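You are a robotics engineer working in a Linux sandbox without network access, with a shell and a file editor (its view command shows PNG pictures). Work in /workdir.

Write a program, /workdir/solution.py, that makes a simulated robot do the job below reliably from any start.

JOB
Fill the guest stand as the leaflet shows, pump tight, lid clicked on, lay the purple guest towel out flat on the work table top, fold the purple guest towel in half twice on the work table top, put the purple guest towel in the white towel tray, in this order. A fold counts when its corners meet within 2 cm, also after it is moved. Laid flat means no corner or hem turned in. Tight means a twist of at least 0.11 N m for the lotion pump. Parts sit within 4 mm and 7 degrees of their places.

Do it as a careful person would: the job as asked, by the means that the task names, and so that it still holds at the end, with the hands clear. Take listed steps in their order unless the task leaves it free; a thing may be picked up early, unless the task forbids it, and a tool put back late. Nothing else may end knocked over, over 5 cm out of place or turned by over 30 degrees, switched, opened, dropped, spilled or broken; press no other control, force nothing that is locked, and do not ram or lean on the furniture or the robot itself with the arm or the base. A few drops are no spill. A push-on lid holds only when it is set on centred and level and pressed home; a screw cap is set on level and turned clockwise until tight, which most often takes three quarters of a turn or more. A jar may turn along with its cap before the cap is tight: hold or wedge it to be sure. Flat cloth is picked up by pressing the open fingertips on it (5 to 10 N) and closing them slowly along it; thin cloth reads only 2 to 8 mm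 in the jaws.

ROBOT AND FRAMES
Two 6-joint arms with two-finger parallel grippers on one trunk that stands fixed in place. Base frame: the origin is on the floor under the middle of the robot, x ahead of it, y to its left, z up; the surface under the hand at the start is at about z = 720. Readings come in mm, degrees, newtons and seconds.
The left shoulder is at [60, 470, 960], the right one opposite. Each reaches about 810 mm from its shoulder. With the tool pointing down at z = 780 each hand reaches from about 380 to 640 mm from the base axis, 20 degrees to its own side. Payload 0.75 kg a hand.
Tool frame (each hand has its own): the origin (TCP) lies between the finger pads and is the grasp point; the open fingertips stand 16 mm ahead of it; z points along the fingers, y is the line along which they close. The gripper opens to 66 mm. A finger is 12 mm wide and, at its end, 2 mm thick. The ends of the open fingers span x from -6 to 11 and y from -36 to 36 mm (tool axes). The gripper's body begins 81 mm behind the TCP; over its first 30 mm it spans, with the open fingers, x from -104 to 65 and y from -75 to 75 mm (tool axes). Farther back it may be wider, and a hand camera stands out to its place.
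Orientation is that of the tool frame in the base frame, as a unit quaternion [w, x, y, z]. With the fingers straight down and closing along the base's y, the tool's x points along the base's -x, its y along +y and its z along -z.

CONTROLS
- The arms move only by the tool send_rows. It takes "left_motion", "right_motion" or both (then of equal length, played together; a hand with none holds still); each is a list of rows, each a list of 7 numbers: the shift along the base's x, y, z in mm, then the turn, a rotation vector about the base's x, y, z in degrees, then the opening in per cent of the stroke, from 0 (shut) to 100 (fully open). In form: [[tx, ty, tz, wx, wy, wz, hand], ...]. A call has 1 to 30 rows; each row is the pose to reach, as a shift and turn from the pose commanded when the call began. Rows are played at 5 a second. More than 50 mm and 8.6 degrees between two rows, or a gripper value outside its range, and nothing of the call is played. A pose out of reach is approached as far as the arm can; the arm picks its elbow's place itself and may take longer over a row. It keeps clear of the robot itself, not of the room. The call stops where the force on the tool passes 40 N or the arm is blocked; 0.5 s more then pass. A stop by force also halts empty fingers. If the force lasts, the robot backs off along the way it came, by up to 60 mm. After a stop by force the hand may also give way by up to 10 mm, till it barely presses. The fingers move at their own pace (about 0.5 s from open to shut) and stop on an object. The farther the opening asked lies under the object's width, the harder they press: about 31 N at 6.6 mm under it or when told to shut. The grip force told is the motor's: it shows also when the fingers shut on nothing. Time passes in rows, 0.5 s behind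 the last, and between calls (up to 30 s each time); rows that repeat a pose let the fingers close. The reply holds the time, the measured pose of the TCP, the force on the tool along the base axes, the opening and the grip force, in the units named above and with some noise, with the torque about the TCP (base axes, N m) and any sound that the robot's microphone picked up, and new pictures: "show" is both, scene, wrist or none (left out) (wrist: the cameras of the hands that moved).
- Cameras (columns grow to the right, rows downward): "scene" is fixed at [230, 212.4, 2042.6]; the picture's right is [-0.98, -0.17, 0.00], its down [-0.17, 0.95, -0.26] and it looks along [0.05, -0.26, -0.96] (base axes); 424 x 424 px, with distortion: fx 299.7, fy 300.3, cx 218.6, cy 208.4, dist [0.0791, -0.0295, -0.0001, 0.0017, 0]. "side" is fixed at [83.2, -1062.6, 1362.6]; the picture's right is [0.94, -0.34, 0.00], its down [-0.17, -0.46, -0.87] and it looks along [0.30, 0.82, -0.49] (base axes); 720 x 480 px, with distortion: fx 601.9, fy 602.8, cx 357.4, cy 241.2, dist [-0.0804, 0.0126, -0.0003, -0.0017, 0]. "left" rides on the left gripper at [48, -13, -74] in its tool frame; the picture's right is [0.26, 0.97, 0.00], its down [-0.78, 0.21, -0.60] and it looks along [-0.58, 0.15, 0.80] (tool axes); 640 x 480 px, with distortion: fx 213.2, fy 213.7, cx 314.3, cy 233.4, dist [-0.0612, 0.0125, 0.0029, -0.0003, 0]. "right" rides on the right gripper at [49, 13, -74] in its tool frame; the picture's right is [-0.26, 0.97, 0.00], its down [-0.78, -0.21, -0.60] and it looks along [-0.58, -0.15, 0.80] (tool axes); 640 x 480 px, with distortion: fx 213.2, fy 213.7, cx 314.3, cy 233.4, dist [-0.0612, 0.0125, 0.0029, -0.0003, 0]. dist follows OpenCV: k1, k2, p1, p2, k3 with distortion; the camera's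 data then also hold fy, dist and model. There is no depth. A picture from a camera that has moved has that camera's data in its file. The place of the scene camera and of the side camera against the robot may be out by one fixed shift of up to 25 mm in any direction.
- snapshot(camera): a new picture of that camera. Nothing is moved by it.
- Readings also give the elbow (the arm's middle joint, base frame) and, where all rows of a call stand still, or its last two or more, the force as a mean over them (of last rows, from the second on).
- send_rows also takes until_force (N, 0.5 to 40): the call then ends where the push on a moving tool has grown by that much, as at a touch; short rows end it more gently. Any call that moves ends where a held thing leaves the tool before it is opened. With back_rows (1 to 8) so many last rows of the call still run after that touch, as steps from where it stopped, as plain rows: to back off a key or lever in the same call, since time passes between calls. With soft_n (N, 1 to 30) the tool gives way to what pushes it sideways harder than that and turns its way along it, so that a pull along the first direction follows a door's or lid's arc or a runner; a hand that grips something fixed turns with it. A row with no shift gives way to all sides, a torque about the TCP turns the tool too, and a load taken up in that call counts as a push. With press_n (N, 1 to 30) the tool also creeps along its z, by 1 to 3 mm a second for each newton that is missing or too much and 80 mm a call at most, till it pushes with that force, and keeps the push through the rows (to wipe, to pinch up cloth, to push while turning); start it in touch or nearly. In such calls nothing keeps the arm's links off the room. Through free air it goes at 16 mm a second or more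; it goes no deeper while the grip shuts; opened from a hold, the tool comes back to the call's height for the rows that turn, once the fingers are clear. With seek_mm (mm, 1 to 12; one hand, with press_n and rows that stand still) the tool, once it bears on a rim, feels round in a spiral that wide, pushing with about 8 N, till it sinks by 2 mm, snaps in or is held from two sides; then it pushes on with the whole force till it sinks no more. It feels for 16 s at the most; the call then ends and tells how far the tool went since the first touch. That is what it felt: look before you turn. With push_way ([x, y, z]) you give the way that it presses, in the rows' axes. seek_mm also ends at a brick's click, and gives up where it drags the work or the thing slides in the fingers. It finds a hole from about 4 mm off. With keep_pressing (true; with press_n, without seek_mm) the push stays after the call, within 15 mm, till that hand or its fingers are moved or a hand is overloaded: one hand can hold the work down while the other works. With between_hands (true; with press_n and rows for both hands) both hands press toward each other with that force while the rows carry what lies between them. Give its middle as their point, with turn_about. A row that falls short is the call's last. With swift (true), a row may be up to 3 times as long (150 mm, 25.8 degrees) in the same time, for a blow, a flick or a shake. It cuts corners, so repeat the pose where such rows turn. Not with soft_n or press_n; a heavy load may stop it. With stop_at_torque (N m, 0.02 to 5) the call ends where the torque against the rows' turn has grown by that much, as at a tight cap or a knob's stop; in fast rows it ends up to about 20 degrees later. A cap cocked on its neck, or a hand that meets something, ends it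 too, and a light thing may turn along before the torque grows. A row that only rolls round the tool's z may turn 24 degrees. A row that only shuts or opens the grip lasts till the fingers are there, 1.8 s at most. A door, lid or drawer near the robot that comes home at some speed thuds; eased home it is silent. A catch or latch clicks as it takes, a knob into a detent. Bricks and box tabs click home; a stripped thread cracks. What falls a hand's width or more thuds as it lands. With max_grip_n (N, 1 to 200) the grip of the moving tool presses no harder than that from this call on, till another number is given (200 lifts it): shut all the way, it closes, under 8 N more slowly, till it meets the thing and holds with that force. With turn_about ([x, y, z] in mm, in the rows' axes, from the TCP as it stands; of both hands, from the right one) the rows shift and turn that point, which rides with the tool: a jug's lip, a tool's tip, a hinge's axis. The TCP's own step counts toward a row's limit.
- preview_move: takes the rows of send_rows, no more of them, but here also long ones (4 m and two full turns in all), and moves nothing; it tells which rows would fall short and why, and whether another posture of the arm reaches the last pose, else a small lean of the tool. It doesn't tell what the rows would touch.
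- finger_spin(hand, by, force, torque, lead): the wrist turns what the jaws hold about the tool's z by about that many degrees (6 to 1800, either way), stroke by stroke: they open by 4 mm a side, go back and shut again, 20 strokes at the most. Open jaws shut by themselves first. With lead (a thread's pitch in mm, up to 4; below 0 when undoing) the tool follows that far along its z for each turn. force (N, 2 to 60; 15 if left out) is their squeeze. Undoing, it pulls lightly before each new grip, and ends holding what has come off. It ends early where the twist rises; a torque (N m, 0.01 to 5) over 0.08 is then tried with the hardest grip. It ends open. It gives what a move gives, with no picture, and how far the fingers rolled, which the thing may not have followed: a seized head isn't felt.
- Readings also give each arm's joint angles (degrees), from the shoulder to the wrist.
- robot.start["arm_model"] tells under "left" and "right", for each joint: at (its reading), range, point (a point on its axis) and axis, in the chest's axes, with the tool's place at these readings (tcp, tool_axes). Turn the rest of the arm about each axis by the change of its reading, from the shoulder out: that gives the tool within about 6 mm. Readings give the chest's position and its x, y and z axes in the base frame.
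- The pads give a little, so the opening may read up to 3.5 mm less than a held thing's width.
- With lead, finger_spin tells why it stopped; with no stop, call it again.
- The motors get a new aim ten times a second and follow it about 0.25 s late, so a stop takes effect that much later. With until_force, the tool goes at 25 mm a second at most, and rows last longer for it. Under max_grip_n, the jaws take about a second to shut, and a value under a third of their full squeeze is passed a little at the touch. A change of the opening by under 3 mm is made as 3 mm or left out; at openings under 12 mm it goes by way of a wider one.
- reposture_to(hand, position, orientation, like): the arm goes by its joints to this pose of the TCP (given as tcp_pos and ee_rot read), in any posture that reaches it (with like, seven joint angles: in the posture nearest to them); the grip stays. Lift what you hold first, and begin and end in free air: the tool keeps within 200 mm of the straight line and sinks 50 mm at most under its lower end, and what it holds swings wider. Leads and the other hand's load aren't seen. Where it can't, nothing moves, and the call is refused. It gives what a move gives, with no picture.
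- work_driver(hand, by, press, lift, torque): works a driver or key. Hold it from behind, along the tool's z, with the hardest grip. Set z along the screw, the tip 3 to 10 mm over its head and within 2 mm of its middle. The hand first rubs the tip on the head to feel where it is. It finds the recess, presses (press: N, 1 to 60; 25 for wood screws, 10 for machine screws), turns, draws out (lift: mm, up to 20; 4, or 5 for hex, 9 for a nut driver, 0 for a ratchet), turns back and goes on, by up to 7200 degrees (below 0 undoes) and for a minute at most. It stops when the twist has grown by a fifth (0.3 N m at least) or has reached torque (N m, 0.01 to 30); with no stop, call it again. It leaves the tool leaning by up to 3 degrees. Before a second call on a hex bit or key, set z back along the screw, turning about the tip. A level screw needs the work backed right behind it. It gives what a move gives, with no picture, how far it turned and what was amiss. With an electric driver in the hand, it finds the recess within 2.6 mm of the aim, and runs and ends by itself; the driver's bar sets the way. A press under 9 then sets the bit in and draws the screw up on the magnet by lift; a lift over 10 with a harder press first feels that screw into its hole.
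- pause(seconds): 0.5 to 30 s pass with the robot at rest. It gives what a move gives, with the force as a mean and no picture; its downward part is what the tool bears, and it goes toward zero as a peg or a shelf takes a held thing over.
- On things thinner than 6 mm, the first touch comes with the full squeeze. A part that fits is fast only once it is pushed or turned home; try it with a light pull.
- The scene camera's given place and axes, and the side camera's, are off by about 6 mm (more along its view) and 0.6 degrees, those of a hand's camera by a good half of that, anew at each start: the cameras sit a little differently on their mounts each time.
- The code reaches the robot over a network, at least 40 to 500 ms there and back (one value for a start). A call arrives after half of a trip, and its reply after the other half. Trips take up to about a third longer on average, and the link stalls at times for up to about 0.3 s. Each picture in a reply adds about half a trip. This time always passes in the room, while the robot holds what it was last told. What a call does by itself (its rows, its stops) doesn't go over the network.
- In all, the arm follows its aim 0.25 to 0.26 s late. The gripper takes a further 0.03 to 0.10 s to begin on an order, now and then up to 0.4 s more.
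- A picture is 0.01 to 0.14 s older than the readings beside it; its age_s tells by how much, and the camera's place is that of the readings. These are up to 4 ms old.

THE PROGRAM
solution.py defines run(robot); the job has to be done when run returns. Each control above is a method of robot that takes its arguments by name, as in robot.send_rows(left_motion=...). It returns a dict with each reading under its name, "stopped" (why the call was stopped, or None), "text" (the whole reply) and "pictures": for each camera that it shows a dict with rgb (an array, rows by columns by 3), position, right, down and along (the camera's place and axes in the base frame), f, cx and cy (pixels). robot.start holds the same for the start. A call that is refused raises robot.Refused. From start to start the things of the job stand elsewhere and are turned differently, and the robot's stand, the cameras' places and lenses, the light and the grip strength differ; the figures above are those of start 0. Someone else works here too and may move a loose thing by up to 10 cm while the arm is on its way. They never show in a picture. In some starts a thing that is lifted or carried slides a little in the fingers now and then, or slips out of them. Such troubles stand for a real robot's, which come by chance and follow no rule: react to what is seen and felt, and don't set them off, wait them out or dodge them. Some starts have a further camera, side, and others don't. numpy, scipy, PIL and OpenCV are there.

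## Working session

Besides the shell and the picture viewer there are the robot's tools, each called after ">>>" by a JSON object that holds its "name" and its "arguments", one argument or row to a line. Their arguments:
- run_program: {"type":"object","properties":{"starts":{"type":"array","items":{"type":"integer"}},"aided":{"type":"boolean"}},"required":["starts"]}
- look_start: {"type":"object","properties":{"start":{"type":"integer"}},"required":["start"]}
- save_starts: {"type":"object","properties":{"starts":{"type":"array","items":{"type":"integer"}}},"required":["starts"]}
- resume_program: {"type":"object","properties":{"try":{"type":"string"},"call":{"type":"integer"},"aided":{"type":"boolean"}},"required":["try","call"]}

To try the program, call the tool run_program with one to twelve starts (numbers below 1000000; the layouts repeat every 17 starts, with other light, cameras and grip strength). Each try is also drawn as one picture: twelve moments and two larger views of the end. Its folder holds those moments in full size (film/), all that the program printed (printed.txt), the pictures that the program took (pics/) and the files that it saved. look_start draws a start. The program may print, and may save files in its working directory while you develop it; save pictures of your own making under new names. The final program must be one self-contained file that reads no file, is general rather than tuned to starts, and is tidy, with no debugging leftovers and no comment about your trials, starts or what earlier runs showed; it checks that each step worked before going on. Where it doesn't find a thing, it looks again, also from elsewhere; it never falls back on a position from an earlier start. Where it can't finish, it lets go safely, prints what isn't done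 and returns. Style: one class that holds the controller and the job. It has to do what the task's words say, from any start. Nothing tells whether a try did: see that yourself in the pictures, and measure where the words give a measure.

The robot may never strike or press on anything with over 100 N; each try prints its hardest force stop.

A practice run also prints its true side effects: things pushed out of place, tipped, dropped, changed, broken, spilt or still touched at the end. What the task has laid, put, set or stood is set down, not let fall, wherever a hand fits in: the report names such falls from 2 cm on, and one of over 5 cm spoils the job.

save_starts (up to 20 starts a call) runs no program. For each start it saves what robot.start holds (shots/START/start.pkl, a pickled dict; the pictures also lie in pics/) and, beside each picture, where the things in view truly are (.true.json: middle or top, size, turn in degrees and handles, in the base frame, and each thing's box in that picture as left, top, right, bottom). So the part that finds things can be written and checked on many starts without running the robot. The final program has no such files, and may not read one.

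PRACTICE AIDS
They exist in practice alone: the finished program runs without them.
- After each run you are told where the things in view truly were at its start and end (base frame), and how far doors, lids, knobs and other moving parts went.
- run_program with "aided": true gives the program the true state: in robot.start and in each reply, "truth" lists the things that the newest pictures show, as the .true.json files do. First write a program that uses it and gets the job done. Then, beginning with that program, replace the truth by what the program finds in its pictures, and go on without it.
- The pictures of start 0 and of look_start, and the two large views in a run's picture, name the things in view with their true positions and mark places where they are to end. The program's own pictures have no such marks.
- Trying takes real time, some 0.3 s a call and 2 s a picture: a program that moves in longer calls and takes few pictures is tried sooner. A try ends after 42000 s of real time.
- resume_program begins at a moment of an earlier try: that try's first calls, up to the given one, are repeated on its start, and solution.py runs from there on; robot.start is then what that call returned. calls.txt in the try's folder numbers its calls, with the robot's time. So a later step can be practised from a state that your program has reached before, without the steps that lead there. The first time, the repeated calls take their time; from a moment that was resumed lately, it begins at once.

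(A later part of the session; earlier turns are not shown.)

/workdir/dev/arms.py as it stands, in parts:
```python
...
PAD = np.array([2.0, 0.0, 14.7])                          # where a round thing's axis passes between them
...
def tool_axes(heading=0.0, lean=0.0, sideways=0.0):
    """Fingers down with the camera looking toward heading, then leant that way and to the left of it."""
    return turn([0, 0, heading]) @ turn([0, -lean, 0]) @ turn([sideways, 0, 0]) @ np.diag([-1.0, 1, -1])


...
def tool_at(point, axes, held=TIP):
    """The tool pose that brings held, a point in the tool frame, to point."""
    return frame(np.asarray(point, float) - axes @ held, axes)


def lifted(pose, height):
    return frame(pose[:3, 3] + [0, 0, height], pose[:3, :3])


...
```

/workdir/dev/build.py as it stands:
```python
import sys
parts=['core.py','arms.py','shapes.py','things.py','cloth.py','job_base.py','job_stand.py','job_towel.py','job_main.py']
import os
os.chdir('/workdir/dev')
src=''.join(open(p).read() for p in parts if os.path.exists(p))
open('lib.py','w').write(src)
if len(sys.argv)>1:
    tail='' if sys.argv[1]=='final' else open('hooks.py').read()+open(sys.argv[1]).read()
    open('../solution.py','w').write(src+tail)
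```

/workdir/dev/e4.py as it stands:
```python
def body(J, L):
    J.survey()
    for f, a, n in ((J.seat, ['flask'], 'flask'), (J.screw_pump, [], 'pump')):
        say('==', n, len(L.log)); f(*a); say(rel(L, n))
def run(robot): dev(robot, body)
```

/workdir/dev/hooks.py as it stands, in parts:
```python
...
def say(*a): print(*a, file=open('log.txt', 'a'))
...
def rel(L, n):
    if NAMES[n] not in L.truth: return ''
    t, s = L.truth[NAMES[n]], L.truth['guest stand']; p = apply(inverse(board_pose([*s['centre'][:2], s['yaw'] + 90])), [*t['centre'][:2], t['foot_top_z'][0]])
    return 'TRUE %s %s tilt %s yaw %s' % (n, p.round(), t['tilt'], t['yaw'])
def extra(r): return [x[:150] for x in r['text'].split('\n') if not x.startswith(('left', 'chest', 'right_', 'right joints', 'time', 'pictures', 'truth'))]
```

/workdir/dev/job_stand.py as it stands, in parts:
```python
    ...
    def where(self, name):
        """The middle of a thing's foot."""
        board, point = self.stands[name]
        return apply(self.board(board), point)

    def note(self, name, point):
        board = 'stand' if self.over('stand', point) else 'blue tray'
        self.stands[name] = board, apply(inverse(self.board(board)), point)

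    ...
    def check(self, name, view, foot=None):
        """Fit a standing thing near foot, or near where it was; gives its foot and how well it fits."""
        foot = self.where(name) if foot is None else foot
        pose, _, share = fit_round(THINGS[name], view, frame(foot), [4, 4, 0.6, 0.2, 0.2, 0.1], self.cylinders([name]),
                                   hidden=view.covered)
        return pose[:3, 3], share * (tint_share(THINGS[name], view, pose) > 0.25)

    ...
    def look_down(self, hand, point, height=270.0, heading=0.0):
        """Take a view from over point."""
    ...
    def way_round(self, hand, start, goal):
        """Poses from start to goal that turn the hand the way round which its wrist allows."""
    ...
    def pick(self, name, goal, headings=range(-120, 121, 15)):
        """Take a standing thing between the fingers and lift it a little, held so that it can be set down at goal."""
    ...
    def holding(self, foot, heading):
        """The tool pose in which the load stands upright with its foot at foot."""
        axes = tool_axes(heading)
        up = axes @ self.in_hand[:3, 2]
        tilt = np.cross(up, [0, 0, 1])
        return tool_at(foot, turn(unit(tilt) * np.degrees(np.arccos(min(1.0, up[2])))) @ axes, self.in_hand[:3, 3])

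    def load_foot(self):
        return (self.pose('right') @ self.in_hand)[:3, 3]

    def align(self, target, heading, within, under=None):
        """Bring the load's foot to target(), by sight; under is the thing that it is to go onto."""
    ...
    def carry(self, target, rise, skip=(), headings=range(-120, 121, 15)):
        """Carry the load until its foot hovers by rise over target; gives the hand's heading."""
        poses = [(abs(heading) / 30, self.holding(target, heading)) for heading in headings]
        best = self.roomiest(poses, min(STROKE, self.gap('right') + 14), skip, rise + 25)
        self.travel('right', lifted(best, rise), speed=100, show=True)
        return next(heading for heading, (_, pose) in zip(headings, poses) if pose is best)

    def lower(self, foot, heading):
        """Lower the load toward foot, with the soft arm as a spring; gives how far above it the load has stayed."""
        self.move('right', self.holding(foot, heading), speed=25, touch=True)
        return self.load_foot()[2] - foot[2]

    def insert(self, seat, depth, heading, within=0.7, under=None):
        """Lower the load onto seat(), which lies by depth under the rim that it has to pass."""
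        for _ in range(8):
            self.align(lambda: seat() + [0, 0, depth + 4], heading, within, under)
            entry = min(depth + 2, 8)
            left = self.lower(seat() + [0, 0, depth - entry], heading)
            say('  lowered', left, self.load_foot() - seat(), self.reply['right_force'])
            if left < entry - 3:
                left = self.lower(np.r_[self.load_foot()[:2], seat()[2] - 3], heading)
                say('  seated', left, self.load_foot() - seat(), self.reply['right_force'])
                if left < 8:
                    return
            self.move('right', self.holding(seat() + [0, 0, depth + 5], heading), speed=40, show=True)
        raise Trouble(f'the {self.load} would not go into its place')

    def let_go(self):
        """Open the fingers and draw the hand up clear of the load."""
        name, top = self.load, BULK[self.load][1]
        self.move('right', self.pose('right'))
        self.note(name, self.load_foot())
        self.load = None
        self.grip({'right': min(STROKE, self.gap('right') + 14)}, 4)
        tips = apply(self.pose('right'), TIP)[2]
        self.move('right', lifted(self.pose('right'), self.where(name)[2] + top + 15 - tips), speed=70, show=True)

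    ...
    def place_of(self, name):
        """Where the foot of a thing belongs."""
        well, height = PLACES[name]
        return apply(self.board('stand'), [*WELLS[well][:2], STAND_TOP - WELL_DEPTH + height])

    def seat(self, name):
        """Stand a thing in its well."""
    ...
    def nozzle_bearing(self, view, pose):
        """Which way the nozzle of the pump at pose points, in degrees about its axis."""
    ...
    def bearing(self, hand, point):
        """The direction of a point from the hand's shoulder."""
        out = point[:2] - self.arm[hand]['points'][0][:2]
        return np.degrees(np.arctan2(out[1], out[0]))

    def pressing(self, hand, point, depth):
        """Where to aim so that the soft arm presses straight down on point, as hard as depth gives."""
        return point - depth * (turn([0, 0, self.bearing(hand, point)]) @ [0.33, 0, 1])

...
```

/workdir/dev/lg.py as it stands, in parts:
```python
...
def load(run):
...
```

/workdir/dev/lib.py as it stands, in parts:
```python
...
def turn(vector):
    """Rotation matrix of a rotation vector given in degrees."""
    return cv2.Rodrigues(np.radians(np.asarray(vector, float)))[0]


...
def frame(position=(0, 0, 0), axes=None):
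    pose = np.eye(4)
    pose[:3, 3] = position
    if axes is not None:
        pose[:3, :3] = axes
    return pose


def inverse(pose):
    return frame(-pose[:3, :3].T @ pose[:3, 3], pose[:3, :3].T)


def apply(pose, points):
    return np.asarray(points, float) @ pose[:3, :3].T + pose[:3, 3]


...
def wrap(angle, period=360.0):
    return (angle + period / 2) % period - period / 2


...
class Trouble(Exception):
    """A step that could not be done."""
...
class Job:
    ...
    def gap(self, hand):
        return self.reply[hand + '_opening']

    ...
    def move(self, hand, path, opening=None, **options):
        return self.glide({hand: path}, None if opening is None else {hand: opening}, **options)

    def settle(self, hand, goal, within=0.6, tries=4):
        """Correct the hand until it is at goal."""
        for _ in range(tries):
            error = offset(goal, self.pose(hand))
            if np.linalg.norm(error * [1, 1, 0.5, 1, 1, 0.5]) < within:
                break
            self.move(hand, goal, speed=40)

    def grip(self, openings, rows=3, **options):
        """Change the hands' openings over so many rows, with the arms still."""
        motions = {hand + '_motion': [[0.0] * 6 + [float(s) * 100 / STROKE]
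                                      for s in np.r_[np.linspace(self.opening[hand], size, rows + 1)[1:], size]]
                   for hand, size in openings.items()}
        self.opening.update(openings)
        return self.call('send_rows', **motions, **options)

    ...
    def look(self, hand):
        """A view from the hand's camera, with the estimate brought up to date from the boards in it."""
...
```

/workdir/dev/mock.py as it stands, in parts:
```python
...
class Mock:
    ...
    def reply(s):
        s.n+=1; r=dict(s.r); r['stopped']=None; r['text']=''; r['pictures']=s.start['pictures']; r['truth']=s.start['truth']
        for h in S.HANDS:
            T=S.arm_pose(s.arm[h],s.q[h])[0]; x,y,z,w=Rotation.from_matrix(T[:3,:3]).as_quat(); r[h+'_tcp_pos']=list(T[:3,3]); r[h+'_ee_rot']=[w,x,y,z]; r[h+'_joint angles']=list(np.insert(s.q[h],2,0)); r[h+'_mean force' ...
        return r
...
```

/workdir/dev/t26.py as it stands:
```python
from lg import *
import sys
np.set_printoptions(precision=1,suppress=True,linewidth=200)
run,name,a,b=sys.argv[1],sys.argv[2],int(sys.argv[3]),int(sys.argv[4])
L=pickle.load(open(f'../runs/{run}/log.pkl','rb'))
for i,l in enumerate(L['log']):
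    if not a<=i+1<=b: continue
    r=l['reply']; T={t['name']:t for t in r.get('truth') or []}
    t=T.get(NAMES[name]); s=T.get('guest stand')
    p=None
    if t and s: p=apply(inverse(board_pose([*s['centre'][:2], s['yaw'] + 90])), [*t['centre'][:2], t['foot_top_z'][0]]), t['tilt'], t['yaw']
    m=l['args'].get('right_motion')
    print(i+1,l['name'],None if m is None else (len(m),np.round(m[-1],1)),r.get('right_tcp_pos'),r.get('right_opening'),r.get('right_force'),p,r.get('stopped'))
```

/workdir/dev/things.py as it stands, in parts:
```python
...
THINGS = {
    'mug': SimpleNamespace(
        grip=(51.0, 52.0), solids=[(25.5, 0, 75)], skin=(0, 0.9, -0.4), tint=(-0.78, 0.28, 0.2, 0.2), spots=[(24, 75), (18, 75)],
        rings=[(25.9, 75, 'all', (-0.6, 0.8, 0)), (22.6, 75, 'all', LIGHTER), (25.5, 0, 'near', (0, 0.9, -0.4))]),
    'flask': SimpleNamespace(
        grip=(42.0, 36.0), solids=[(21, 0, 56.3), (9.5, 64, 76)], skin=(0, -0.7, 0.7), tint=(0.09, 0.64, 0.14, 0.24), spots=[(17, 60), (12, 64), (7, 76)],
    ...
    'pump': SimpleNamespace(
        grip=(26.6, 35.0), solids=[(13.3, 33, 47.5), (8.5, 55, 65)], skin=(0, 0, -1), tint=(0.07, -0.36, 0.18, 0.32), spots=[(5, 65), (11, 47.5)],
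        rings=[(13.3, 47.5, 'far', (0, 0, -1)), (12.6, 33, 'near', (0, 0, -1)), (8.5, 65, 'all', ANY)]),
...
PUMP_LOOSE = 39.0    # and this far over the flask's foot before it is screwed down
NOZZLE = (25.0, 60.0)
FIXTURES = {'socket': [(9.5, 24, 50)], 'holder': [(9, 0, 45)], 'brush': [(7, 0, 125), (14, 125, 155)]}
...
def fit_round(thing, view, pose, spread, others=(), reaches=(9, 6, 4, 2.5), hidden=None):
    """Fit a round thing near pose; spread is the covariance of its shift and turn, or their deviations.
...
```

```bash
cd /workdir && for s in 0 6; do sed -n '/== pump/,$p' runs/015_start$s/log.txt | grep -v '^    [lut]' | sed 's/TRUE //g; s/(right hand): the torque grew by the amount asked; the commanded pose is now the measured one//' | cut -c1-320; done
```

```text
== pump 14
  aligned 2 [-0.5 -0.4  1.4]
  lowered 0.26140140523239097 [ 1.6  0.7 29.3] [-3.1, -1.9, -2.2]
  seated 4.756015835859557 [4.2 1.3 1.8] [-4.3, -1.5, 3.2]
  pump seen 0.6 [ 5.  -0.3 43.4] pump [28. 70. 49.] tilt 8 yaw -89.0 flask [31. 71. 10.] tilt 0 yaw -50.0
  pump seen 0.26 [ 4.7 -0.6 43.8] pump [28. 70. 49.] tilt 8 yaw -89.0 flask [31. 71. 10.] tilt 0 yaw -50.0
  turn 115 [ 5.2 -4.8 38.5] [2.0, -1.0, 10.9] [-25.  31.  18.] [] pump [30. 73. 50.] tilt 9 yaw -135.0 flask [31. 71. 10.] tilt 1 yaw -52.0
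  turn 55 [ 3.5 -2.7 33.8] [-3.3, -1.7, 10.8] [ 0. 19.  9.] [] pump [37. 75. 51.] tilt 4 yaw 165.0 flask [32. 71. 10.] tilt 2 yaw -53.0
  turn -5 [ 2.2 -1.2 29.9] [-7.1, -2.6, 12.0] [-5. 14.  9.] [] pump [40. 71. 50.] tilt 8 yaw 102.0 flask [32. 71. 10.] tilt 2 yaw -54.0
  turn -64 [ 2.4 -0.1 29.8] [-6.8, -2.6, 14.2] [-22.  51.  13.] [] pump [37. 65. 49.] tilt 7 yaw 43.0 flask [32. 71. 10.] tilt 1 yaw -56.0
  turn -124 [ 4.7  1.3 29.6] [-4.6, -0.4, 10.5] [-6. 32. 12.] [] pump [32. 65. 51.] tilt 3 yaw -17.0 flask [32. 71. 10.] tilt 0 yaw -57.0
  turn -141 [ 5.8  1.4 29.4] [-5.2, -1.5, 11.9] [-12.  16.   8.] [] pump [31. 66. 52.] tilt 2 yaw -34.0 flask [32. 71. 10.] tilt 0 yaw -57.0
  pump seen 0.33 [ 5.2  0.3 30.4] pump [31. 66. 49.] tilt 8 yaw -32.0 flask [32. 71. 10.] tilt 0 yaw -57.0
  pump seen 0.24 [ 3.6  4.  30.4] pump [31. 64. 49.] tilt 0 yaw 7.0 flask [30. 69. 10.] tilt 0 yaw -51.0
  turn 22 [ 6.2  2.7 29.4] [-3.3, -0.6, 12.9] [-7.  6.  3.] [] pump [28. 68. 48.] tilt 2 yaw -53.0 flask [32. 71. 10.] tilt 2 yaw -57.0
  turn -37 [ 6.1 -0.9 29.5] [-3.3, -2.7, 12.3] [-40.  32.  20.] [] pump [27. 73. 48.] tilt 1 yaw -109.0 flask [31. 71. 10.] tilt 1 yaw -61.0
  turn -96 [ 3.3 -2.5 29.6] [-6.9, -4.4, 14.9] [-24.  49.  39.] [] pump [31. 76. 48.] tilt 1 yaw -166.0 flask [32. 70. 10.] tilt 1 yaw -65.0
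  turn -140 [ 2.3  0.2 30.1] [-11.2, -4.9, 15.8] [-11.  40.  27.] [] pump [36. 77. 47.] tilt 2 yaw 150.0 flask [32. 72. 10.] tilt 2 yaw -66.0
  pump seen 0.41 [ 1.8  0.4 29.9] pump [33. 76. 47.] tilt 0 yaw 150.0 flask [31. 71. 10.] tilt 0 yaw -66.0
  pump seen 0.51 [ 2.1 -0.1 29.6] pump [33. 76. 47.] tilt 0 yaw 150.0 flask [31. 71. 10.] tilt 0 yaw -66.0
  turn 32 [ 2.1  0.5 25.1] [0.3, 0.6, 8.0] [  4. -19.  13.] [] pump [37. 72. 47.] tilt 0 yaw 94.0 flask [31. 72. 10.] tilt 0 yaw -122.0
  turn -27 [ 3.   2.  23.8] [5.5, 1.0, 10.9] [-49.  47.  28.] [] pump [34. 67. 47.] tilt 0 yaw 36.0 flask [31. 72. 10.] tilt 0 yaw 180.0
  turn -86 [ 3.7  2.5 23.8] [-1.3, -0.8, 9.7] [-19.   2.  16.] [] pump [29. 66. 47.] tilt 0 yaw -23.0 flask [31. 70. 10.] tilt 0 yaw 121.0
  turn -140 [ 4.8  2.8 23.8] [-2.4, -0.6, 8.3] [-10. -13.  14.] [] pump [26. 69. 47.] tilt 0 yaw -78.0 flask [31. 71. 10.] tilt 0 yaw 66.0
  pump seen 0.33 [ 5.5  3.  24.2] pump [25. 69. 47.] tilt 0 yaw -78.0 flask [31. 71. 10.] tilt 0 yaw 66.0
  pump seen 0.33 [ 7.1  3.4 23.8] pump [25. 68. 47.] tilt 0 yaw -78.0 flask [31. 71. 10.] tilt 0 yaw 66.0
Traceback (most recent call last):
  File "solution.py", line 1231, in dev
  File "solution.py", line 1246, in body
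    say('==', n, len(L.log)); f(*a); say(rel(L, n))
                              ~^^^^
  File "solution.py", line 1196, in screw_pump
    heading = self.take_collar(nozzle, middle + 158)
  File "solution.py", line 1177, in take_collar
    raise Trouble('the pump could not be gripped')
<run_path>.Trouble: the pump could not be gripped

== pump 20
  aligned 5 [ 0.4  0.5 -1.4]
  lowered -1.9456673894831056 [ 0.2 -0.4 27.1] [3.9, 0.5, -1.4]
  seated 3.0359085310950604 [ 1.  -0.3  0. ] [-2.4, -0.6, 2.3]
  pump seen 0.8 [ 0.7  0.  39.1] pump [26. 70. 49.] tilt 0 yaw -92.0 flask [31. 70. 10.] tilt 0 yaw -59.0
  pump seen 0.7 [-0.   0.4 38.4] pump [26. 70. 49.] tilt 0 yaw -92.0 flask [31. 70. 10.] tilt 0 yaw -59.0
  turn 113 [ 1.5  0.  37.7] [-3.6, -1.4, 9.3] [-12. -16.  -3.] [] pump [29. 75. 48.] tilt 0 yaw -151.0 flask [31. 71. 10.] tilt 0 yaw -61.0
  turn 53 [ 1.   0.5 37.3] [-0.5, -0.5, 9.2] [11. -9. -3.] [] pump [34. 75. 48.] tilt 0 yaw 149.0 flask [31. 71. 10.] tilt 0 yaw -61.0
  turn -7 [ 1.   0.8 36.7] [0.7, -0.2, 4.3] [-2. 10. -3.] [] pump [36. 70. 48.] tilt 1 yaw 90.0 flask [31. 71. 10.] tilt 1 yaw -65.0
  turn -67 [ 1.   1.6 35.5] [3.2, 0.7, 7.6] [-1. 20.  0.] [] pump [34. 66. 47.] tilt 0 yaw 31.0 flask [31. 71. 10.] tilt 0 yaw -65.0
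  turn -127 [ 2.2  1.8 35. ] [-4.9, -0.8, 5.4] [  3. -30.  -1.] [] pump [29. 66. 47.] tilt 0 yaw -28.0 flask [31. 71. 10.] tilt 0 yaw -68.0
  turn -142 [ 1.8  1.5 33.9] [4.5, 1.2, 10.1] [ 2. 13.  2.] [] pump [28. 67. 46.] tilt 0 yaw -40.0 flask [31. 71. 10.] tilt 0 yaw -68.0
  pump seen 0.49 [ 1.9  1.7 33.8] pump [28. 67. 47.] tilt 0 yaw -40.0 flask [31. 71. 10.] tilt 0 yaw -68.0
  pump seen 0.67 [ 1.4  2.1 35.4] pump [28. 67. 47.] tilt 0 yaw -40.0 flask [31. 71. 10.] tilt 0 yaw -68.0
  turn 13 [ 2.3  1.  34. ] [8.4, 1.5, 8.6] [-19.  23.   3.] [] pump [26. 72. 46.] tilt 0 yaw -99.0 flask [31. 71. 10.] tilt 0 yaw -69.0
  turn -47 [ 3.   0.3 33.3] [5.9, 1.9, 9.7] [-17.  28.   4.] [] pump [30. 76. 46.] tilt 1 yaw -159.0 flask [31. 71. 10.] tilt 1 yaw -69.0
  turn -107 [ 2.5  0.9 32.8] [0.3, -0.1, 7.0] [-14.  30.   6.] [] pump [36. 75. 45.] tilt 1 yaw 141.0 flask [32. 71. 10.] tilt 1 yaw -69.0
  turn -143 [ 2.8  1.2 32.7] [-3.7, -1.9, 3.2] [ -6. -28.   2.] [] pump [38. 72. 44.] tilt 2 yaw 106.0 flask [32. 71. 10.] tilt 1 yaw -69.0
  pump seen 0.5 [ 1.7  1.7 32.6] pump [36. 72. 45.] tilt 0 yaw 106.0 flask [31. 71. 10.] tilt 0 yaw -69.0
  pump seen 0.64 [-0.2  1.  34.4] pump [36. 72. 45.] tilt 0 yaw 106.0 flask [31. 71. 10.] tilt 0 yaw -69.0
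  turn 113 [ 1.2  0.6 33.7] [6.0, 2.0, 8.4] [ 9. 22. -3.] [] pump [35. 67. 44.] tilt 0 yaw 45.0 flask [31. 71. 10.] tilt 0 yaw -69.0
  turn 54 [ 0.9  0.5 33.2] [7.3, 2.3, 8.5] [-20.   7.   5.] [] pump [30. 66. 44.] tilt 0 yaw -15.0 flask [31. 71. 10.] tilt 0 yaw -70.0
  turn -6 [-0.4 -0.6 33.4] [-0.6, -0.9, 3.3] [-15.   2.   4.] [] pump [25. 68. 43.] tilt 1 yaw -75.0 flask [30. 70. 10.] tilt 1 yaw -91.0
  turn -66 [ 0.9 -0.5 32.6] [-4.2, -1.8, 4.6] [-16.  -7.  10.] [] pump [27. 73. 43.] tilt 0 yaw -135.0 flask [31. 69. 10.] tilt 0 yaw -120.0
  turn -126 [-0.1  0.7 32.4] [-2.4, -0.2, 2.4] [-2. 12. -3.] [] pump [31. 76. 43.] tilt 0 yaw 165.0 flask [30. 71. 10.] tilt 0 yaw -175.0
  turn -141 [ 1.   1.1 32.3] [4.7, 0.4, 10.3] [ 6. 26. 14.] [] pump [33. 76. 43.] tilt 1 yaw 149.0 flask [30. 71. 10.] tilt 1 yaw 180.0
  pump seen 0.87 [-1.9  0.5 32.7] pump [33. 76. 43.] tilt 0 yaw 149.0 flask [30. 71. 10.] tilt 0 yaw 180.0
  pump seen 0.7 [-0.7  1.4 32.9] pump [33. 76. 43.] tilt 0 yaw 149.0 flask [30. 71. 10.] tilt 0 yaw 180.0
  turn 25 [ 0.8  0.2 30.4] [4.6, 1.0, 6.9] [-27.  -1.   4.] [] pump [36. 71. 43.] tilt 0 yaw 100.0 flask [31. 70. 10.] tilt 0 yaw 130.0
  turn -35 [ 0.8  0.1 30.7] [-1.1, -1.2, 5.5] [-2. -6.  7.] [] pump [34. 66. 43.] tilt 1 yaw 40.0 flask [31. 70. 10.] tilt 1 yaw 71.0
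  turn -94 [ 0.6  0.5 30.4] [-2.9, -0.5, 7.5] [-12.   5.   8.] [] pump [29. 65. 43.] tilt 1 yaw -20.0 flask [31. 71. 10.] tilt 1 yaw 11.0
  turn -143 [ 1.4  0.3 30.4] [-7.6, -2.8, 3.8] [ 11. -22.  -3.] [] pump [26. 68. 43.] tilt 0 yaw -68.0 flask [31. 70. 10.] tilt 0 yaw -38.0
  pump seen 0.5 [ 1.7  0.6 30.5] pump [26. 68. 43.] tilt 0 yaw -68.0 flask [31. 70. 10.] tilt 0 yaw -37.0
  pump seen 0.65 [ 1.   0.2 32.6] pump [26. 68. 43.] tilt 0 yaw -68.0 flask [31. 70. 10.] tilt 0 yaw -37.0
  turn -10 [ 1.5  0.7 32.5] [-3.3, -0.4, 2.0] [  8. -18.   6.] [] pump [27. 74. 43.] tilt 1 yaw -127.0 flask [31. 71. 10.] tilt 1 yaw -96.0
  turn -70 [ 1.6  1.8 31.5] [5.4, 1.0, 5.5] [-16.  16.  14.] [] pump [31. 77. 43.] tilt 0 yaw 178.0 flask [31. 71. 10.] tilt 0 yaw -152.0
  turn -129 [ 1.9  1.6 30.5] [2.0, 0.6, 3.9] [2. 6. 2.] [] pump [36. 74. 43.] tilt 0 yaw 125.0 flask [31. 71. 10.] tilt 0 yaw 155.0
  turn -142 [ 2.2  1.5 30.2] [3.5, 1.8, 7.8] [-13.  13.  14.] [] pump [37. 73. 43.] tilt 1 yaw 115.0 flask [31. 71. 10.] tilt 1 yaw 146.0
  pump seen 0.89 [-1.   0.2 31.6] pump [36. 73. 43.] tilt 0 yaw 115.0 flask [31. 71. 10.] tilt 0 yaw 145.0
pump [36. 73. 43.] tilt 0 yaw 115.0
```

```bash
cd /workdir/dev
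python3 t26.py 013_start0 lid 108 119 | cut -c1-170; python3 t26.py 013_start3 pump 49 61 | cut -c1-170; python3 - <<'E'
import pickle
L=pickle.load(open('../runs/013_start0/log.pkl','rb'))
for i in (110,111,112): print(L['log'][i]['args'].keys(), [x for x in L['log'][i]['reply']['text'].split('\n') if not x.startswith(('left','truth','chest'))])
E
```

```text
108 send_rows (2, array([ 0.2, -0.8,  0. ,  0.1, -0.1, -0.1,  1.5])) [481.0, -443.4, 801.5] 12.7 [0.7, 0.5, 0.4] (array([-32., -52.,  53.]), 0, -90.0) None
109 send_rows (6, array([  0.5,  -0.2, -11.4,   0. ,   0.1,  -0.1,   1.5])) [482.1, -442.8, 792.4] 12.7 [-0.7, 0.4, 1.7] (array([-30., -51.,  43.]), 1, -90.0) None
110 send_rows (2, array([ 1.1,  1. ,  2.2,  0.2, -0.2,  0.3,  1.5])) [482.1, -442.5, 792.4] 12.7 [-2.3, -0.3, -0.2] (array([-30., -51.,  43.]), 1, -90.0) None
111 send_rows (12, array([0. , 0. , 0. , 0. , 0. , 0. , 1.5])) [483.0, -442.7, 790.5] 12.7 [-5.9, -1.2, 10.3] (array([-30., -51.,  41.]), 1, -90.0) None
112 send_rows (2, array([0. , 0. , 0. , 0. , 0. , 0. , 1.5])) [483.0, -442.7, 790.5] 12.7 [-5.7, 0.6, 10.5] (array([-30., -51.,  41.]), 1, -90.0) None
113 send_rows (12, array([0. , 0. , 0. , 0. , 0. , 0. , 1.5])) [483.3, -442.7, 790.3] 12.7 [-8.6, -0.8, 19.6] (array([-30., -51.,  41.]), 1, -90.0) None
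114 send_rows (2, array([0. , 0. , 0. , 0. , 0. , 0. , 1.5])) [483.3, -442.7, 790.3] 12.7 [-8.9, -1.1, 19.1] (array([-30., -51.,  41.]), 1, -90.0) None
115 send_rows (12, array([0. , 0. , 0. , 0. , 0. , 0. , 1.5])) [483.5, -442.8, 789.8] 12.7 [-15.2, -1.9, 29.2] (array([-30., -51.,  41.]), 1, -90.0) None
116 send_rows (2, array([0. , 0. , 0. , 0. , 0. , 0. , 1.5])) [483.5, -442.8, 789.8] 12.7 [-14.2, -1.3, 29.4] (array([-31., -51.,  41.]), 1, -90.0) None
117 send_rows (5, array([ 0. ,  0. ,  0. ,  0. ,  0. ,  0. , 40.5])) [488.8, -443.3, 790.0] 25.5 [-9.5, -2.4, 21.0] (array([-31., -51.,  42.]), 0, -89.0) None
118 send_rows (5, array([ 3.9,  0.1, 28.1,  0.2, -1.4, -0.4, 40.5])) [487.3, -442.7, 801.9] 26.2 [4.4, -1.0, -1.2] (array([-32., -51.,  42.]), 0, -89.0) None
119 send_rows (11, array([-180.6,  121.8,  -25.6,   -1.3,    2.7,   -0.9,   89.4])) [308.3, -321.6, 783.5] 58.9 [0.4, -0.5, 0.8] (array([-32., -51.,  42.]), 0, -89.0) Non
49 send_rows (2, array([ 1.6,  0.6,  6.9,  0. , -0.6, -0.2, 22.1])) [540.2, -270.9, 820.8] 26.0 [-2.6, -0.6, 4.5] (array([36., 67., 49.]), 2, 58.0) None
50 send_rows (12, array([ -0.4,   0.7,   0.1,  -0.9,   0.7, -44.8,  22.1])) [543.1, -269.6, 811.5] 25.5 [-0.6, -0.8, 13.1] (array([34., 66., 49.]), 2, 8.0) None
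51 send_rows (2, array([ 0. ,  0. ,  0. ,  0. ,  0. ,  0. , 22.1])) [543.1, -269.5, 811.5] 25.5 [0.2, -0.4, 13.2] (array([34., 66., 49.]), 2, 8.0) None
52 send_rows (12, array([ -1.3,  -0.7,  -0.1,  -0.9,   0.7, -45. ,  22.1])) [543.2, -270.1, 811.0] 25.5 [-19.6, -8.7, 23.6] (array([29., 67., 48.]), 1, -38.0) None
53 send_rows (2, array([ 0. ,  0. ,  0. ,  0. ,  0. ,  0. , 22.1])) [543.3, -270.1, 811.0] 25.5 [-18.3, -8.7, 23.2] (array([29., 67., 48.]), 1, -38.0) None
54 send_rows (12, array([ -0.1,  -1.6,   0. ,  -2.2,   1. , -45. ,  22.1])) [544.5, -271.2, 810.8] 25.2 [-6.4, -2.3, 16.7] (array([26., 71., 48.]), 0, -85.0) None
55 send_rows (2, array([ 0. ,  0. ,  0. ,  0. ,  0. ,  0. , 22.1])) [544.6, -271.2, 810.8] 25.2 [-5.1, -3.8, 16.7] (array([26., 71., 48.]), 0, -86.0) None
56 send_rows (12, array([ -1.4,  -2.5,  -0.3,  -2.2,  -0.3, -45. ,  22.1])) [544.5, -273.2, 810.9] 25.2 [-8.2, -4.1, 22.4] (array([28., 75., 47.]), 0, -131.0) None
57 send_rows (2, array([ 0. ,  0. ,  0. ,  0. ,  0. ,  0. , 22.1])) [544.5, -273.2, 810.9] 25.2 [-9.3, -5.3, 21.9] (array([28., 75., 47.]), 0, -132.0) None
58 send_rows (12, array([ -2.7,  -1.9,   0.1,  -2.3,   0.7, -45. ,  22.1])) [544.2, -273.7, 810.7] 25.2 [2.0, 0.2, 4.7] (array([29., 76., 47.]), 0, -146.0) stopped in row
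59 send_rows (2, array([ 0. ,  0. ,  0. ,  0. ,  0. ,  0. , 22.1])) [544.5, -273.8, 810.8] 25.2 [1.2, 0.3, 4.9] (array([29., 75., 47.]), 0, -145.0) None
60 send_rows (5, array([ 0. ,  0. ,  0. ,  0. ,  0. ,  0. , 59.4])) [544.3, -273.9, 810.9] 39.2 [1.7, 0.7, 0.8] (array([29., 75., 47.]), 0, -145.0) None
61 send_rows (7, array([-1.2, -0.7, 44. , -0. ,  0.1,  0.5, 59.4])) [544.1, -273.9, 852.0] 39.2 [1.6, -0.4, -1.2] (array([29., 75., 47.]), 0, -145.0) None
dict_keys(['right_motion', 'press_n', 'push_way']) ['time: 223.7', 'right_tcp_pos: [483.0, -442.7, 790.5]', 'right_ee_rot: [-0.012, 0.032, 0.999, 0.032]', 'right_force: [-5.9, -1.2, 10.3]', 'right_mean force: [-6.41, -0.7, 10.18]', 'right_wrist_torque: [-0.07, -0.06, 0.0]', 'right_opening: 12.7', 'right_finger_force: 28.2', 'right_joint angles: [1.9, 30.4, 0.0, 101.2, 4.9, 49.8, 2.3]', 'right_elbow: [262.9, -463.1, 1188.8]', "right joints allow a turn about the tool's z of: [170.0, -170.0]", 'heard: snap']
dict_keys(['show', 'right_motion']) ['time: 224.7', 'right_tcp_pos: [483.0, -442.7, 790.5]', 'right_ee_rot: [-0.012, 0.032, 0.999, 0.032]', 'right_force: [-5.7, 0.6, 10.5]', 'right_mean force: [-6.52, -0.68, 10.67]', 'right_wrist_torque: [-0.05, -0.06, 0.05]', 'right_opening: 12.7', 'right_finger_force: 28.0', 'right_joint angles: [1.9, 30.4, 0.0, 101.2, 4.9, 49.8, 2.3]', 'right_elbow: [262.9, -463.1, 1188.8]', "right joints allow a turn about the tool's z of: [170.0, -170.0]"]
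dict_keys(['right_motion', 'press_n', 'push_way']) ['time: 227.7', 'right_tcp_pos: [483.3, -442.7, 790.3]', 'right_ee_rot: [-0.011, 0.032, 0.999, 0.032]', 'right_force: [-8.6, -0.8, 19.6]', 'right_mean force: [-9.2, -0.87, 19.09]', 'right_wrist_torque: [-0.14, 0.37, 0.03]', 'right_opening: 12.7', 'right_finger_force: 28.0', 'right_joint angles: [1.9, 30.4, 0.0, 101.2, 4.9, 49.5, 2.3]', 'right_elbow: [262.9, -463.1, 1188.8]', "right joints allow a turn about the tool's z of: [170.0, -170.0]"]
```

```bash
cd /workdir/dev
python3 - <<'E'
s=open('job_stand.py').read()
a=s.index("    def pressing(self")
s=s[:a]+'''    def pressing(self, hand, point, force):
        """Where to aim so that the soft arm presses straight down on point with about that force."""
        return point - force / 0.8 * (turn([0, 0, self.bearing(hand, point)]) @ [0.4, 0, 1])

    def set_pump(self):
        """Take the pump from its holder, hang it into the flask and start its thread."""
        view = self.look_down('right', self.where('pump'), 220)
        self.pick('pump', self.place_of('pump'), [wrap(self.nozzle_bearing(view, frame(self.where('pump'))), 180)])
        self.move('right', lifted(self.pose('right'), 56), speed=40)
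        middle = self.bearing('right', self.where('flask'))
        heading = self.carry(self.where('flask') + [0, 0, PUMP_LOOSE], 50, ['flask'], [middle + 155])
        self.insert(lambda: self.where('flask') + [0, 0, PUMP_LOOSE + 12], 64 - PUMP_LOOSE, heading, 0.7, 'flask', 0)
        self.insert(lambda: self.where('flask') + [0, 0, PUMP_LOOSE], 4, heading, 0.8, 'flask', 1)
        self.twist(heading, 310, 4, 0.15)
        self.let_go()

    def see_pump(self):
        """Measure the pump on the flask; gives where its nozzle points."""
        view = self.look('right')
        foot, share = self.check('flask', view)
        if share > 0.3 and np.linalg.norm(foot - self.place_of('flask')) < 2:
            self.note('flask', np.r_[foot[:2], self.place_of('flask')[2]])
        self.note('pump', np.r_[self.where('flask')[:2], self.where('pump')[2]])
        pose, _, share2 = fit_round(THINGS['pump'], view, frame(self.where('pump')), [0.5, 0.5, 2, 0.3, 0.3, 0.1])
        say('  pump seen', round(share, 2), round(share2, 2), pose[:3, 3] - self.place_of('flask'), rel(self.robot, 'pump'), rel(self.robot, 'flask'))
        return self.nozzle_bearing(view, frame(self.where('pump')))

    def take_head(self, highest):
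        """Grip the pump's head, clear of the nozzle, with the fingertips on its collar."""
        heading = highest - max(0.0, (highest - self.see_pump() + 12) % 180 - 24)

        def grasp(rise):
            return tool_at(self.where('pump') + [0, 0, COLLAR + rise], tool_axes(heading), PAD)

        self.move('right', self.way_round('right', self.pose('right'), grasp(28)), 36, speed=80, show=True)
        self.see_pump()
        self.move('right', grasp(3), speed=40)
        self.settle('right', grasp(3), 1.0)
        self.grip({'right': 0}, 5)
        say('  head', self.gap('right'), apply(self.pose('right'), PAD) - self.place_of('flask'))
        if abs(self.gap('right') - 15.5) > 3:
            raise Trouble('the pump could not be gripped')
        self.load, self.in_hand = 'pump', inverse(self.pose('right')) @ frame(apply(self.pose('right'), PAD) - [0, 0, COLLAR])
        self.in_hand[0, 3] = (inverse(self.pose('right')) @ frame(self.where('pump')))[0, 3]
        return heading

    def twist(self, heading, by, force, torque):
        """Turn the pump clockwise while pressing it down; gives the new heading and whether the torque was reached."""
        foot = np.r_[self.where('flask')[:2], self.load_foot()[2]]
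        turns = np.linspace(0, by, int(2 + by / 10))
        stopped = self.move('right', [self.holding(self.pressing('right', foot, force) - [0, 0, a / 120], heading - a) for a in turns],
                            speed=40, touch=True, stop_at_torque=torque, show=True)
        heading += wrap(self.heading() - heading + by / 2) - by / 2
        say('  turn', force, torque, round(heading), self.load_foot() - self.place_of('flask'), self.reply['right_force'], np.array(self.reply['right_wrist_torque']) * 100, extra(self.reply), rel(self.robot, 'pump'), rel(self.robot, 'flask'))
        return heading, bool(stopped)

    def screw_pump(self):
        self.set_pump()
        middle, stops = self.bearing('right', self.where('flask')), 0
        for _ in range(4):
            heading = self.take_head(middle + 158)
            while heading > middle - 150:
                heading, stopped = self.twist(heading, min(90, heading - middle + 158), (16, 24, 24, 28, 28)[stops], (0.12, 0.15, 0.2, 0.25, 0.4)[stops])
                stops += stopped
                if stops > 4:
                    break
            self.let_go()
            if stops > 4:
                break
        self.see_pump()
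'''
a=s.index("    def insert(self"); b=s.index("    def let_go")
s=s[:a]+'''    def insert(self, seat, depth, heading, within=0.7, under=None, force=2.5):
        """Lower the load onto seat(), which lies by depth under the rim that it has to pass."""
        for _ in range(8):
            self.align(lambda: seat() + [0, 0, depth + 4], heading, within, under)
            entry = min(depth + 2, 8)
            left = self.lower(seat() + [0, 0, depth - entry], heading)
            say('  lowered', left, self.load_foot() - seat(), self.reply['right_force'])
            if left < entry - 3:
                self.lower(self.pressing('right', seat(), force), heading)
                say('  seated', self.load_foot() - seat(), self.reply['right_force'])
                if self.load_foot()[2] < seat()[2] + max(2.5, min(5, depth / 2)):
                    return
            self.move('right', self.holding(seat() + [0, 0, depth + 5], heading), speed=40, show=True)
        raise Trouble(f'the {self.load} would not go into its place')

'''+s[b:]
open('job_stand.py','w').write(s)
s=open('things.py').read()
s=s.replace("grip=(26.6, 35.0)","grip=(26.6, 38.0)").replace("NOZZLE = (25.0, 60.0)","COLLAR, NOZZLE = 47.5, (25.0, 60.0)")
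open('things.py','w').write(s)
E
python3 build.py e4.py
```

```text
(no output)
```

>>> {"name": "run_program", "arguments": {
  "starts": [0,6],
  "aided": true
}}

```text
start 0: the program ran to its end; ended at 151 s after 62 calls; force stops 4, the hardest at 46 N; side effects: none; picture: runs/016_start0/film.png
truly, at the start (base frame, mm): guest stand middle [510.0, -390.0, 745.0], turned -90.0 degrees; round soap dish middle [369.0, -325.0, 739.0], turned -94.0 degrees; round rose soap middle [304.0, -321.0, 736.0], turned -94.0 degrees; tooth mug middle [365.0, -398.0, 763.0], turned -94.0 degrees; guest toothbrush middle [263.0, -408.0, 736.0], turned -4.0 degrees; lotion flask middle [301.0, -378.0, 763.0], turned -94.0 degrees; cotton wool pot middle [302.0, -439.0, 745.0], turned -94.0 degrees; lotion pump middle [351.0, -479.0, 759.0], turned -94.0 degrees; wooden pot lid middle [478.0, -442.0, 756.0], turned -90.0 degrees; purple guest towel middle [426.0, -70.0, 739.0], its own corners [[344.0, 19.0, 724.0], [419.0, -93.0, 723.0], [344.0, -180.0, 723.0], [556.0, -42.0, 723.0]], 30% lying open; work table top top [600.0, -38.0, 720.0], turned -90.0 degrees; guest towel tray top [456.0, 278.0, 725.0], turned -85.0 degrees; toiletries tray middle [317.0, -397.0, 745.0], turned -94.0 degrees; white towel tray middle [456.0, 278.0, 735.0], turned -85.0 degrees
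truly, at the end (base frame, mm): guest stand middle [510.0, -390.0, 745.0], turned -90.0 degrees; round soap dish middle [369.0, -326.0, 739.0], turned -94.0 degrees; round rose soap middle [304.0, -321.0, 736.0], turned -94.0 degrees; tooth mug middle [365.0, -399.0, 763.0], turned -94.0 degrees; guest toothbrush middle [263.0, -409.0, 736.0], turned -4.0 degrees; lotion flask middle [541.0, -319.0, 768.0], turned -96.0 degrees; cotton wool pot middle [302.0, -439.0, 745.0], turned -94.0 degrees; lotion pump middle [539.0, -314.0, 797.0], turned -157.0 degrees; wooden pot lid middle [478.0, -442.0, 756.0], turned -90.0 degrees; purple guest towel middle [426.0, -70.0, 739.0], its own corners [[344.0, 19.0, 724.0], [419.0, -93.0, 723.0], [344.0, -180.0, 723.0], [556.0, -42.0, 723.0]], 30% lying open; work table top top [600.0, -38.0, 720.0], turned -90.0 degrees; guest towel tray top [456.0, 278.0, 725.0], turned -85.0 degrees; toiletries tray middle [317.0, -398.0, 745.0], turned -94.0 degrees; guest stand leaflet middle [872.0, -249.0, 853.0], turned -94.0 degrees; white towel tray middle [456.0, 278.0, 735.0], turned -85.0 degrees

start 6: the program ran to its end; ended at 209 s after 78 calls; force stops 2, the hardest at 46 N; side effects: none; picture: runs/016_start6/film.png
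truly, at the start (base frame, mm): guest stand middle [560.0, -390.0, 745.0], turned -90.0 degrees; round soap dish middle [416.0, -316.0, 739.0], turned -89.0 degrees; round rose soap middle [351.0, -317.0, 736.0], turned -89.0 degrees; tooth mug middle [419.0, -389.0, 763.0], turned -89.0 degrees; guest toothbrush middle [318.0, -409.0, 736.0], turned 1.0 degrees; lotion flask middle [354.0, -374.0, 763.0], turned -89.0 degrees; cotton wool pot middle [360.0, -435.0, 745.0], turned -89.0 degrees; lotion pump middle [412.0, -471.0, 759.0], turned -89.0 degrees; wooden pot lid middle [528.0, -442.0, 756.0], turned -90.0 degrees; purple guest towel middle [476.0, -70.0, 739.0], its own corners [[394.0, 19.0, 724.0], [469.0, -93.0, 723.0], [394.0, -180.0, 723.0], [606.0, -42.0, 723.0]], 30% lying open; work table top top [650.0, -38.0, 720.0], turned -90.0 degrees; guest towel tray top [455.0, 297.0, 725.0], turned -102.0 degrees; toiletries tray middle [371.0, -392.0, 745.0], turned -89.0 degrees; white towel tray middle [455.0, 297.0, 735.0], turned -102.0 degrees
truly, at the end (base frame, mm): guest stand middle [560.0, -390.0, 745.0], turned -90.0 degrees; round soap dish middle [416.0, -316.0, 739.0], turned -89.0 degrees; round rose soap middle [351.0, -317.0, 736.0], turned -89.0 degrees; tooth mug middle [419.0, -389.0, 763.0], turned -89.0 degrees; guest toothbrush middle [318.0, -409.0, 736.0], turned 1.0 degrees; lotion flask middle [591.0, -320.0, 768.0], turned -176.0 degrees; cotton wool pot middle [360.0, -435.0, 745.0], turned -89.0 degrees; lotion pump middle [593.0, -324.0, 796.0], turned 24.0 degrees; wooden pot lid middle [528.0, -442.0, 756.0], turned -90.0 degrees; purple guest towel middle [476.0, -70.0, 739.0], its own corners [[394.0, 19.0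, 724.0], [469.0, -93.0, 723.0], [394.0, -180.0, 723.0], [606.0, -42.0, 723.0]], 30% lying open; work table top top [650.0, -38.0, 720.0], turned -90.0 degrees; guest towel tray top [455.0, 297.0, 725.0], turned -102.0 degrees; toiletries tray middle [371.0, -392.0, 745.0], turned -89.0 degrees; guest stand leaflet middle [928.0, -230.0, 853.0], turned -92.0 degrees; white towel tray middle [455.0, 297.0, 735.0], turned -102.0 degrees
```

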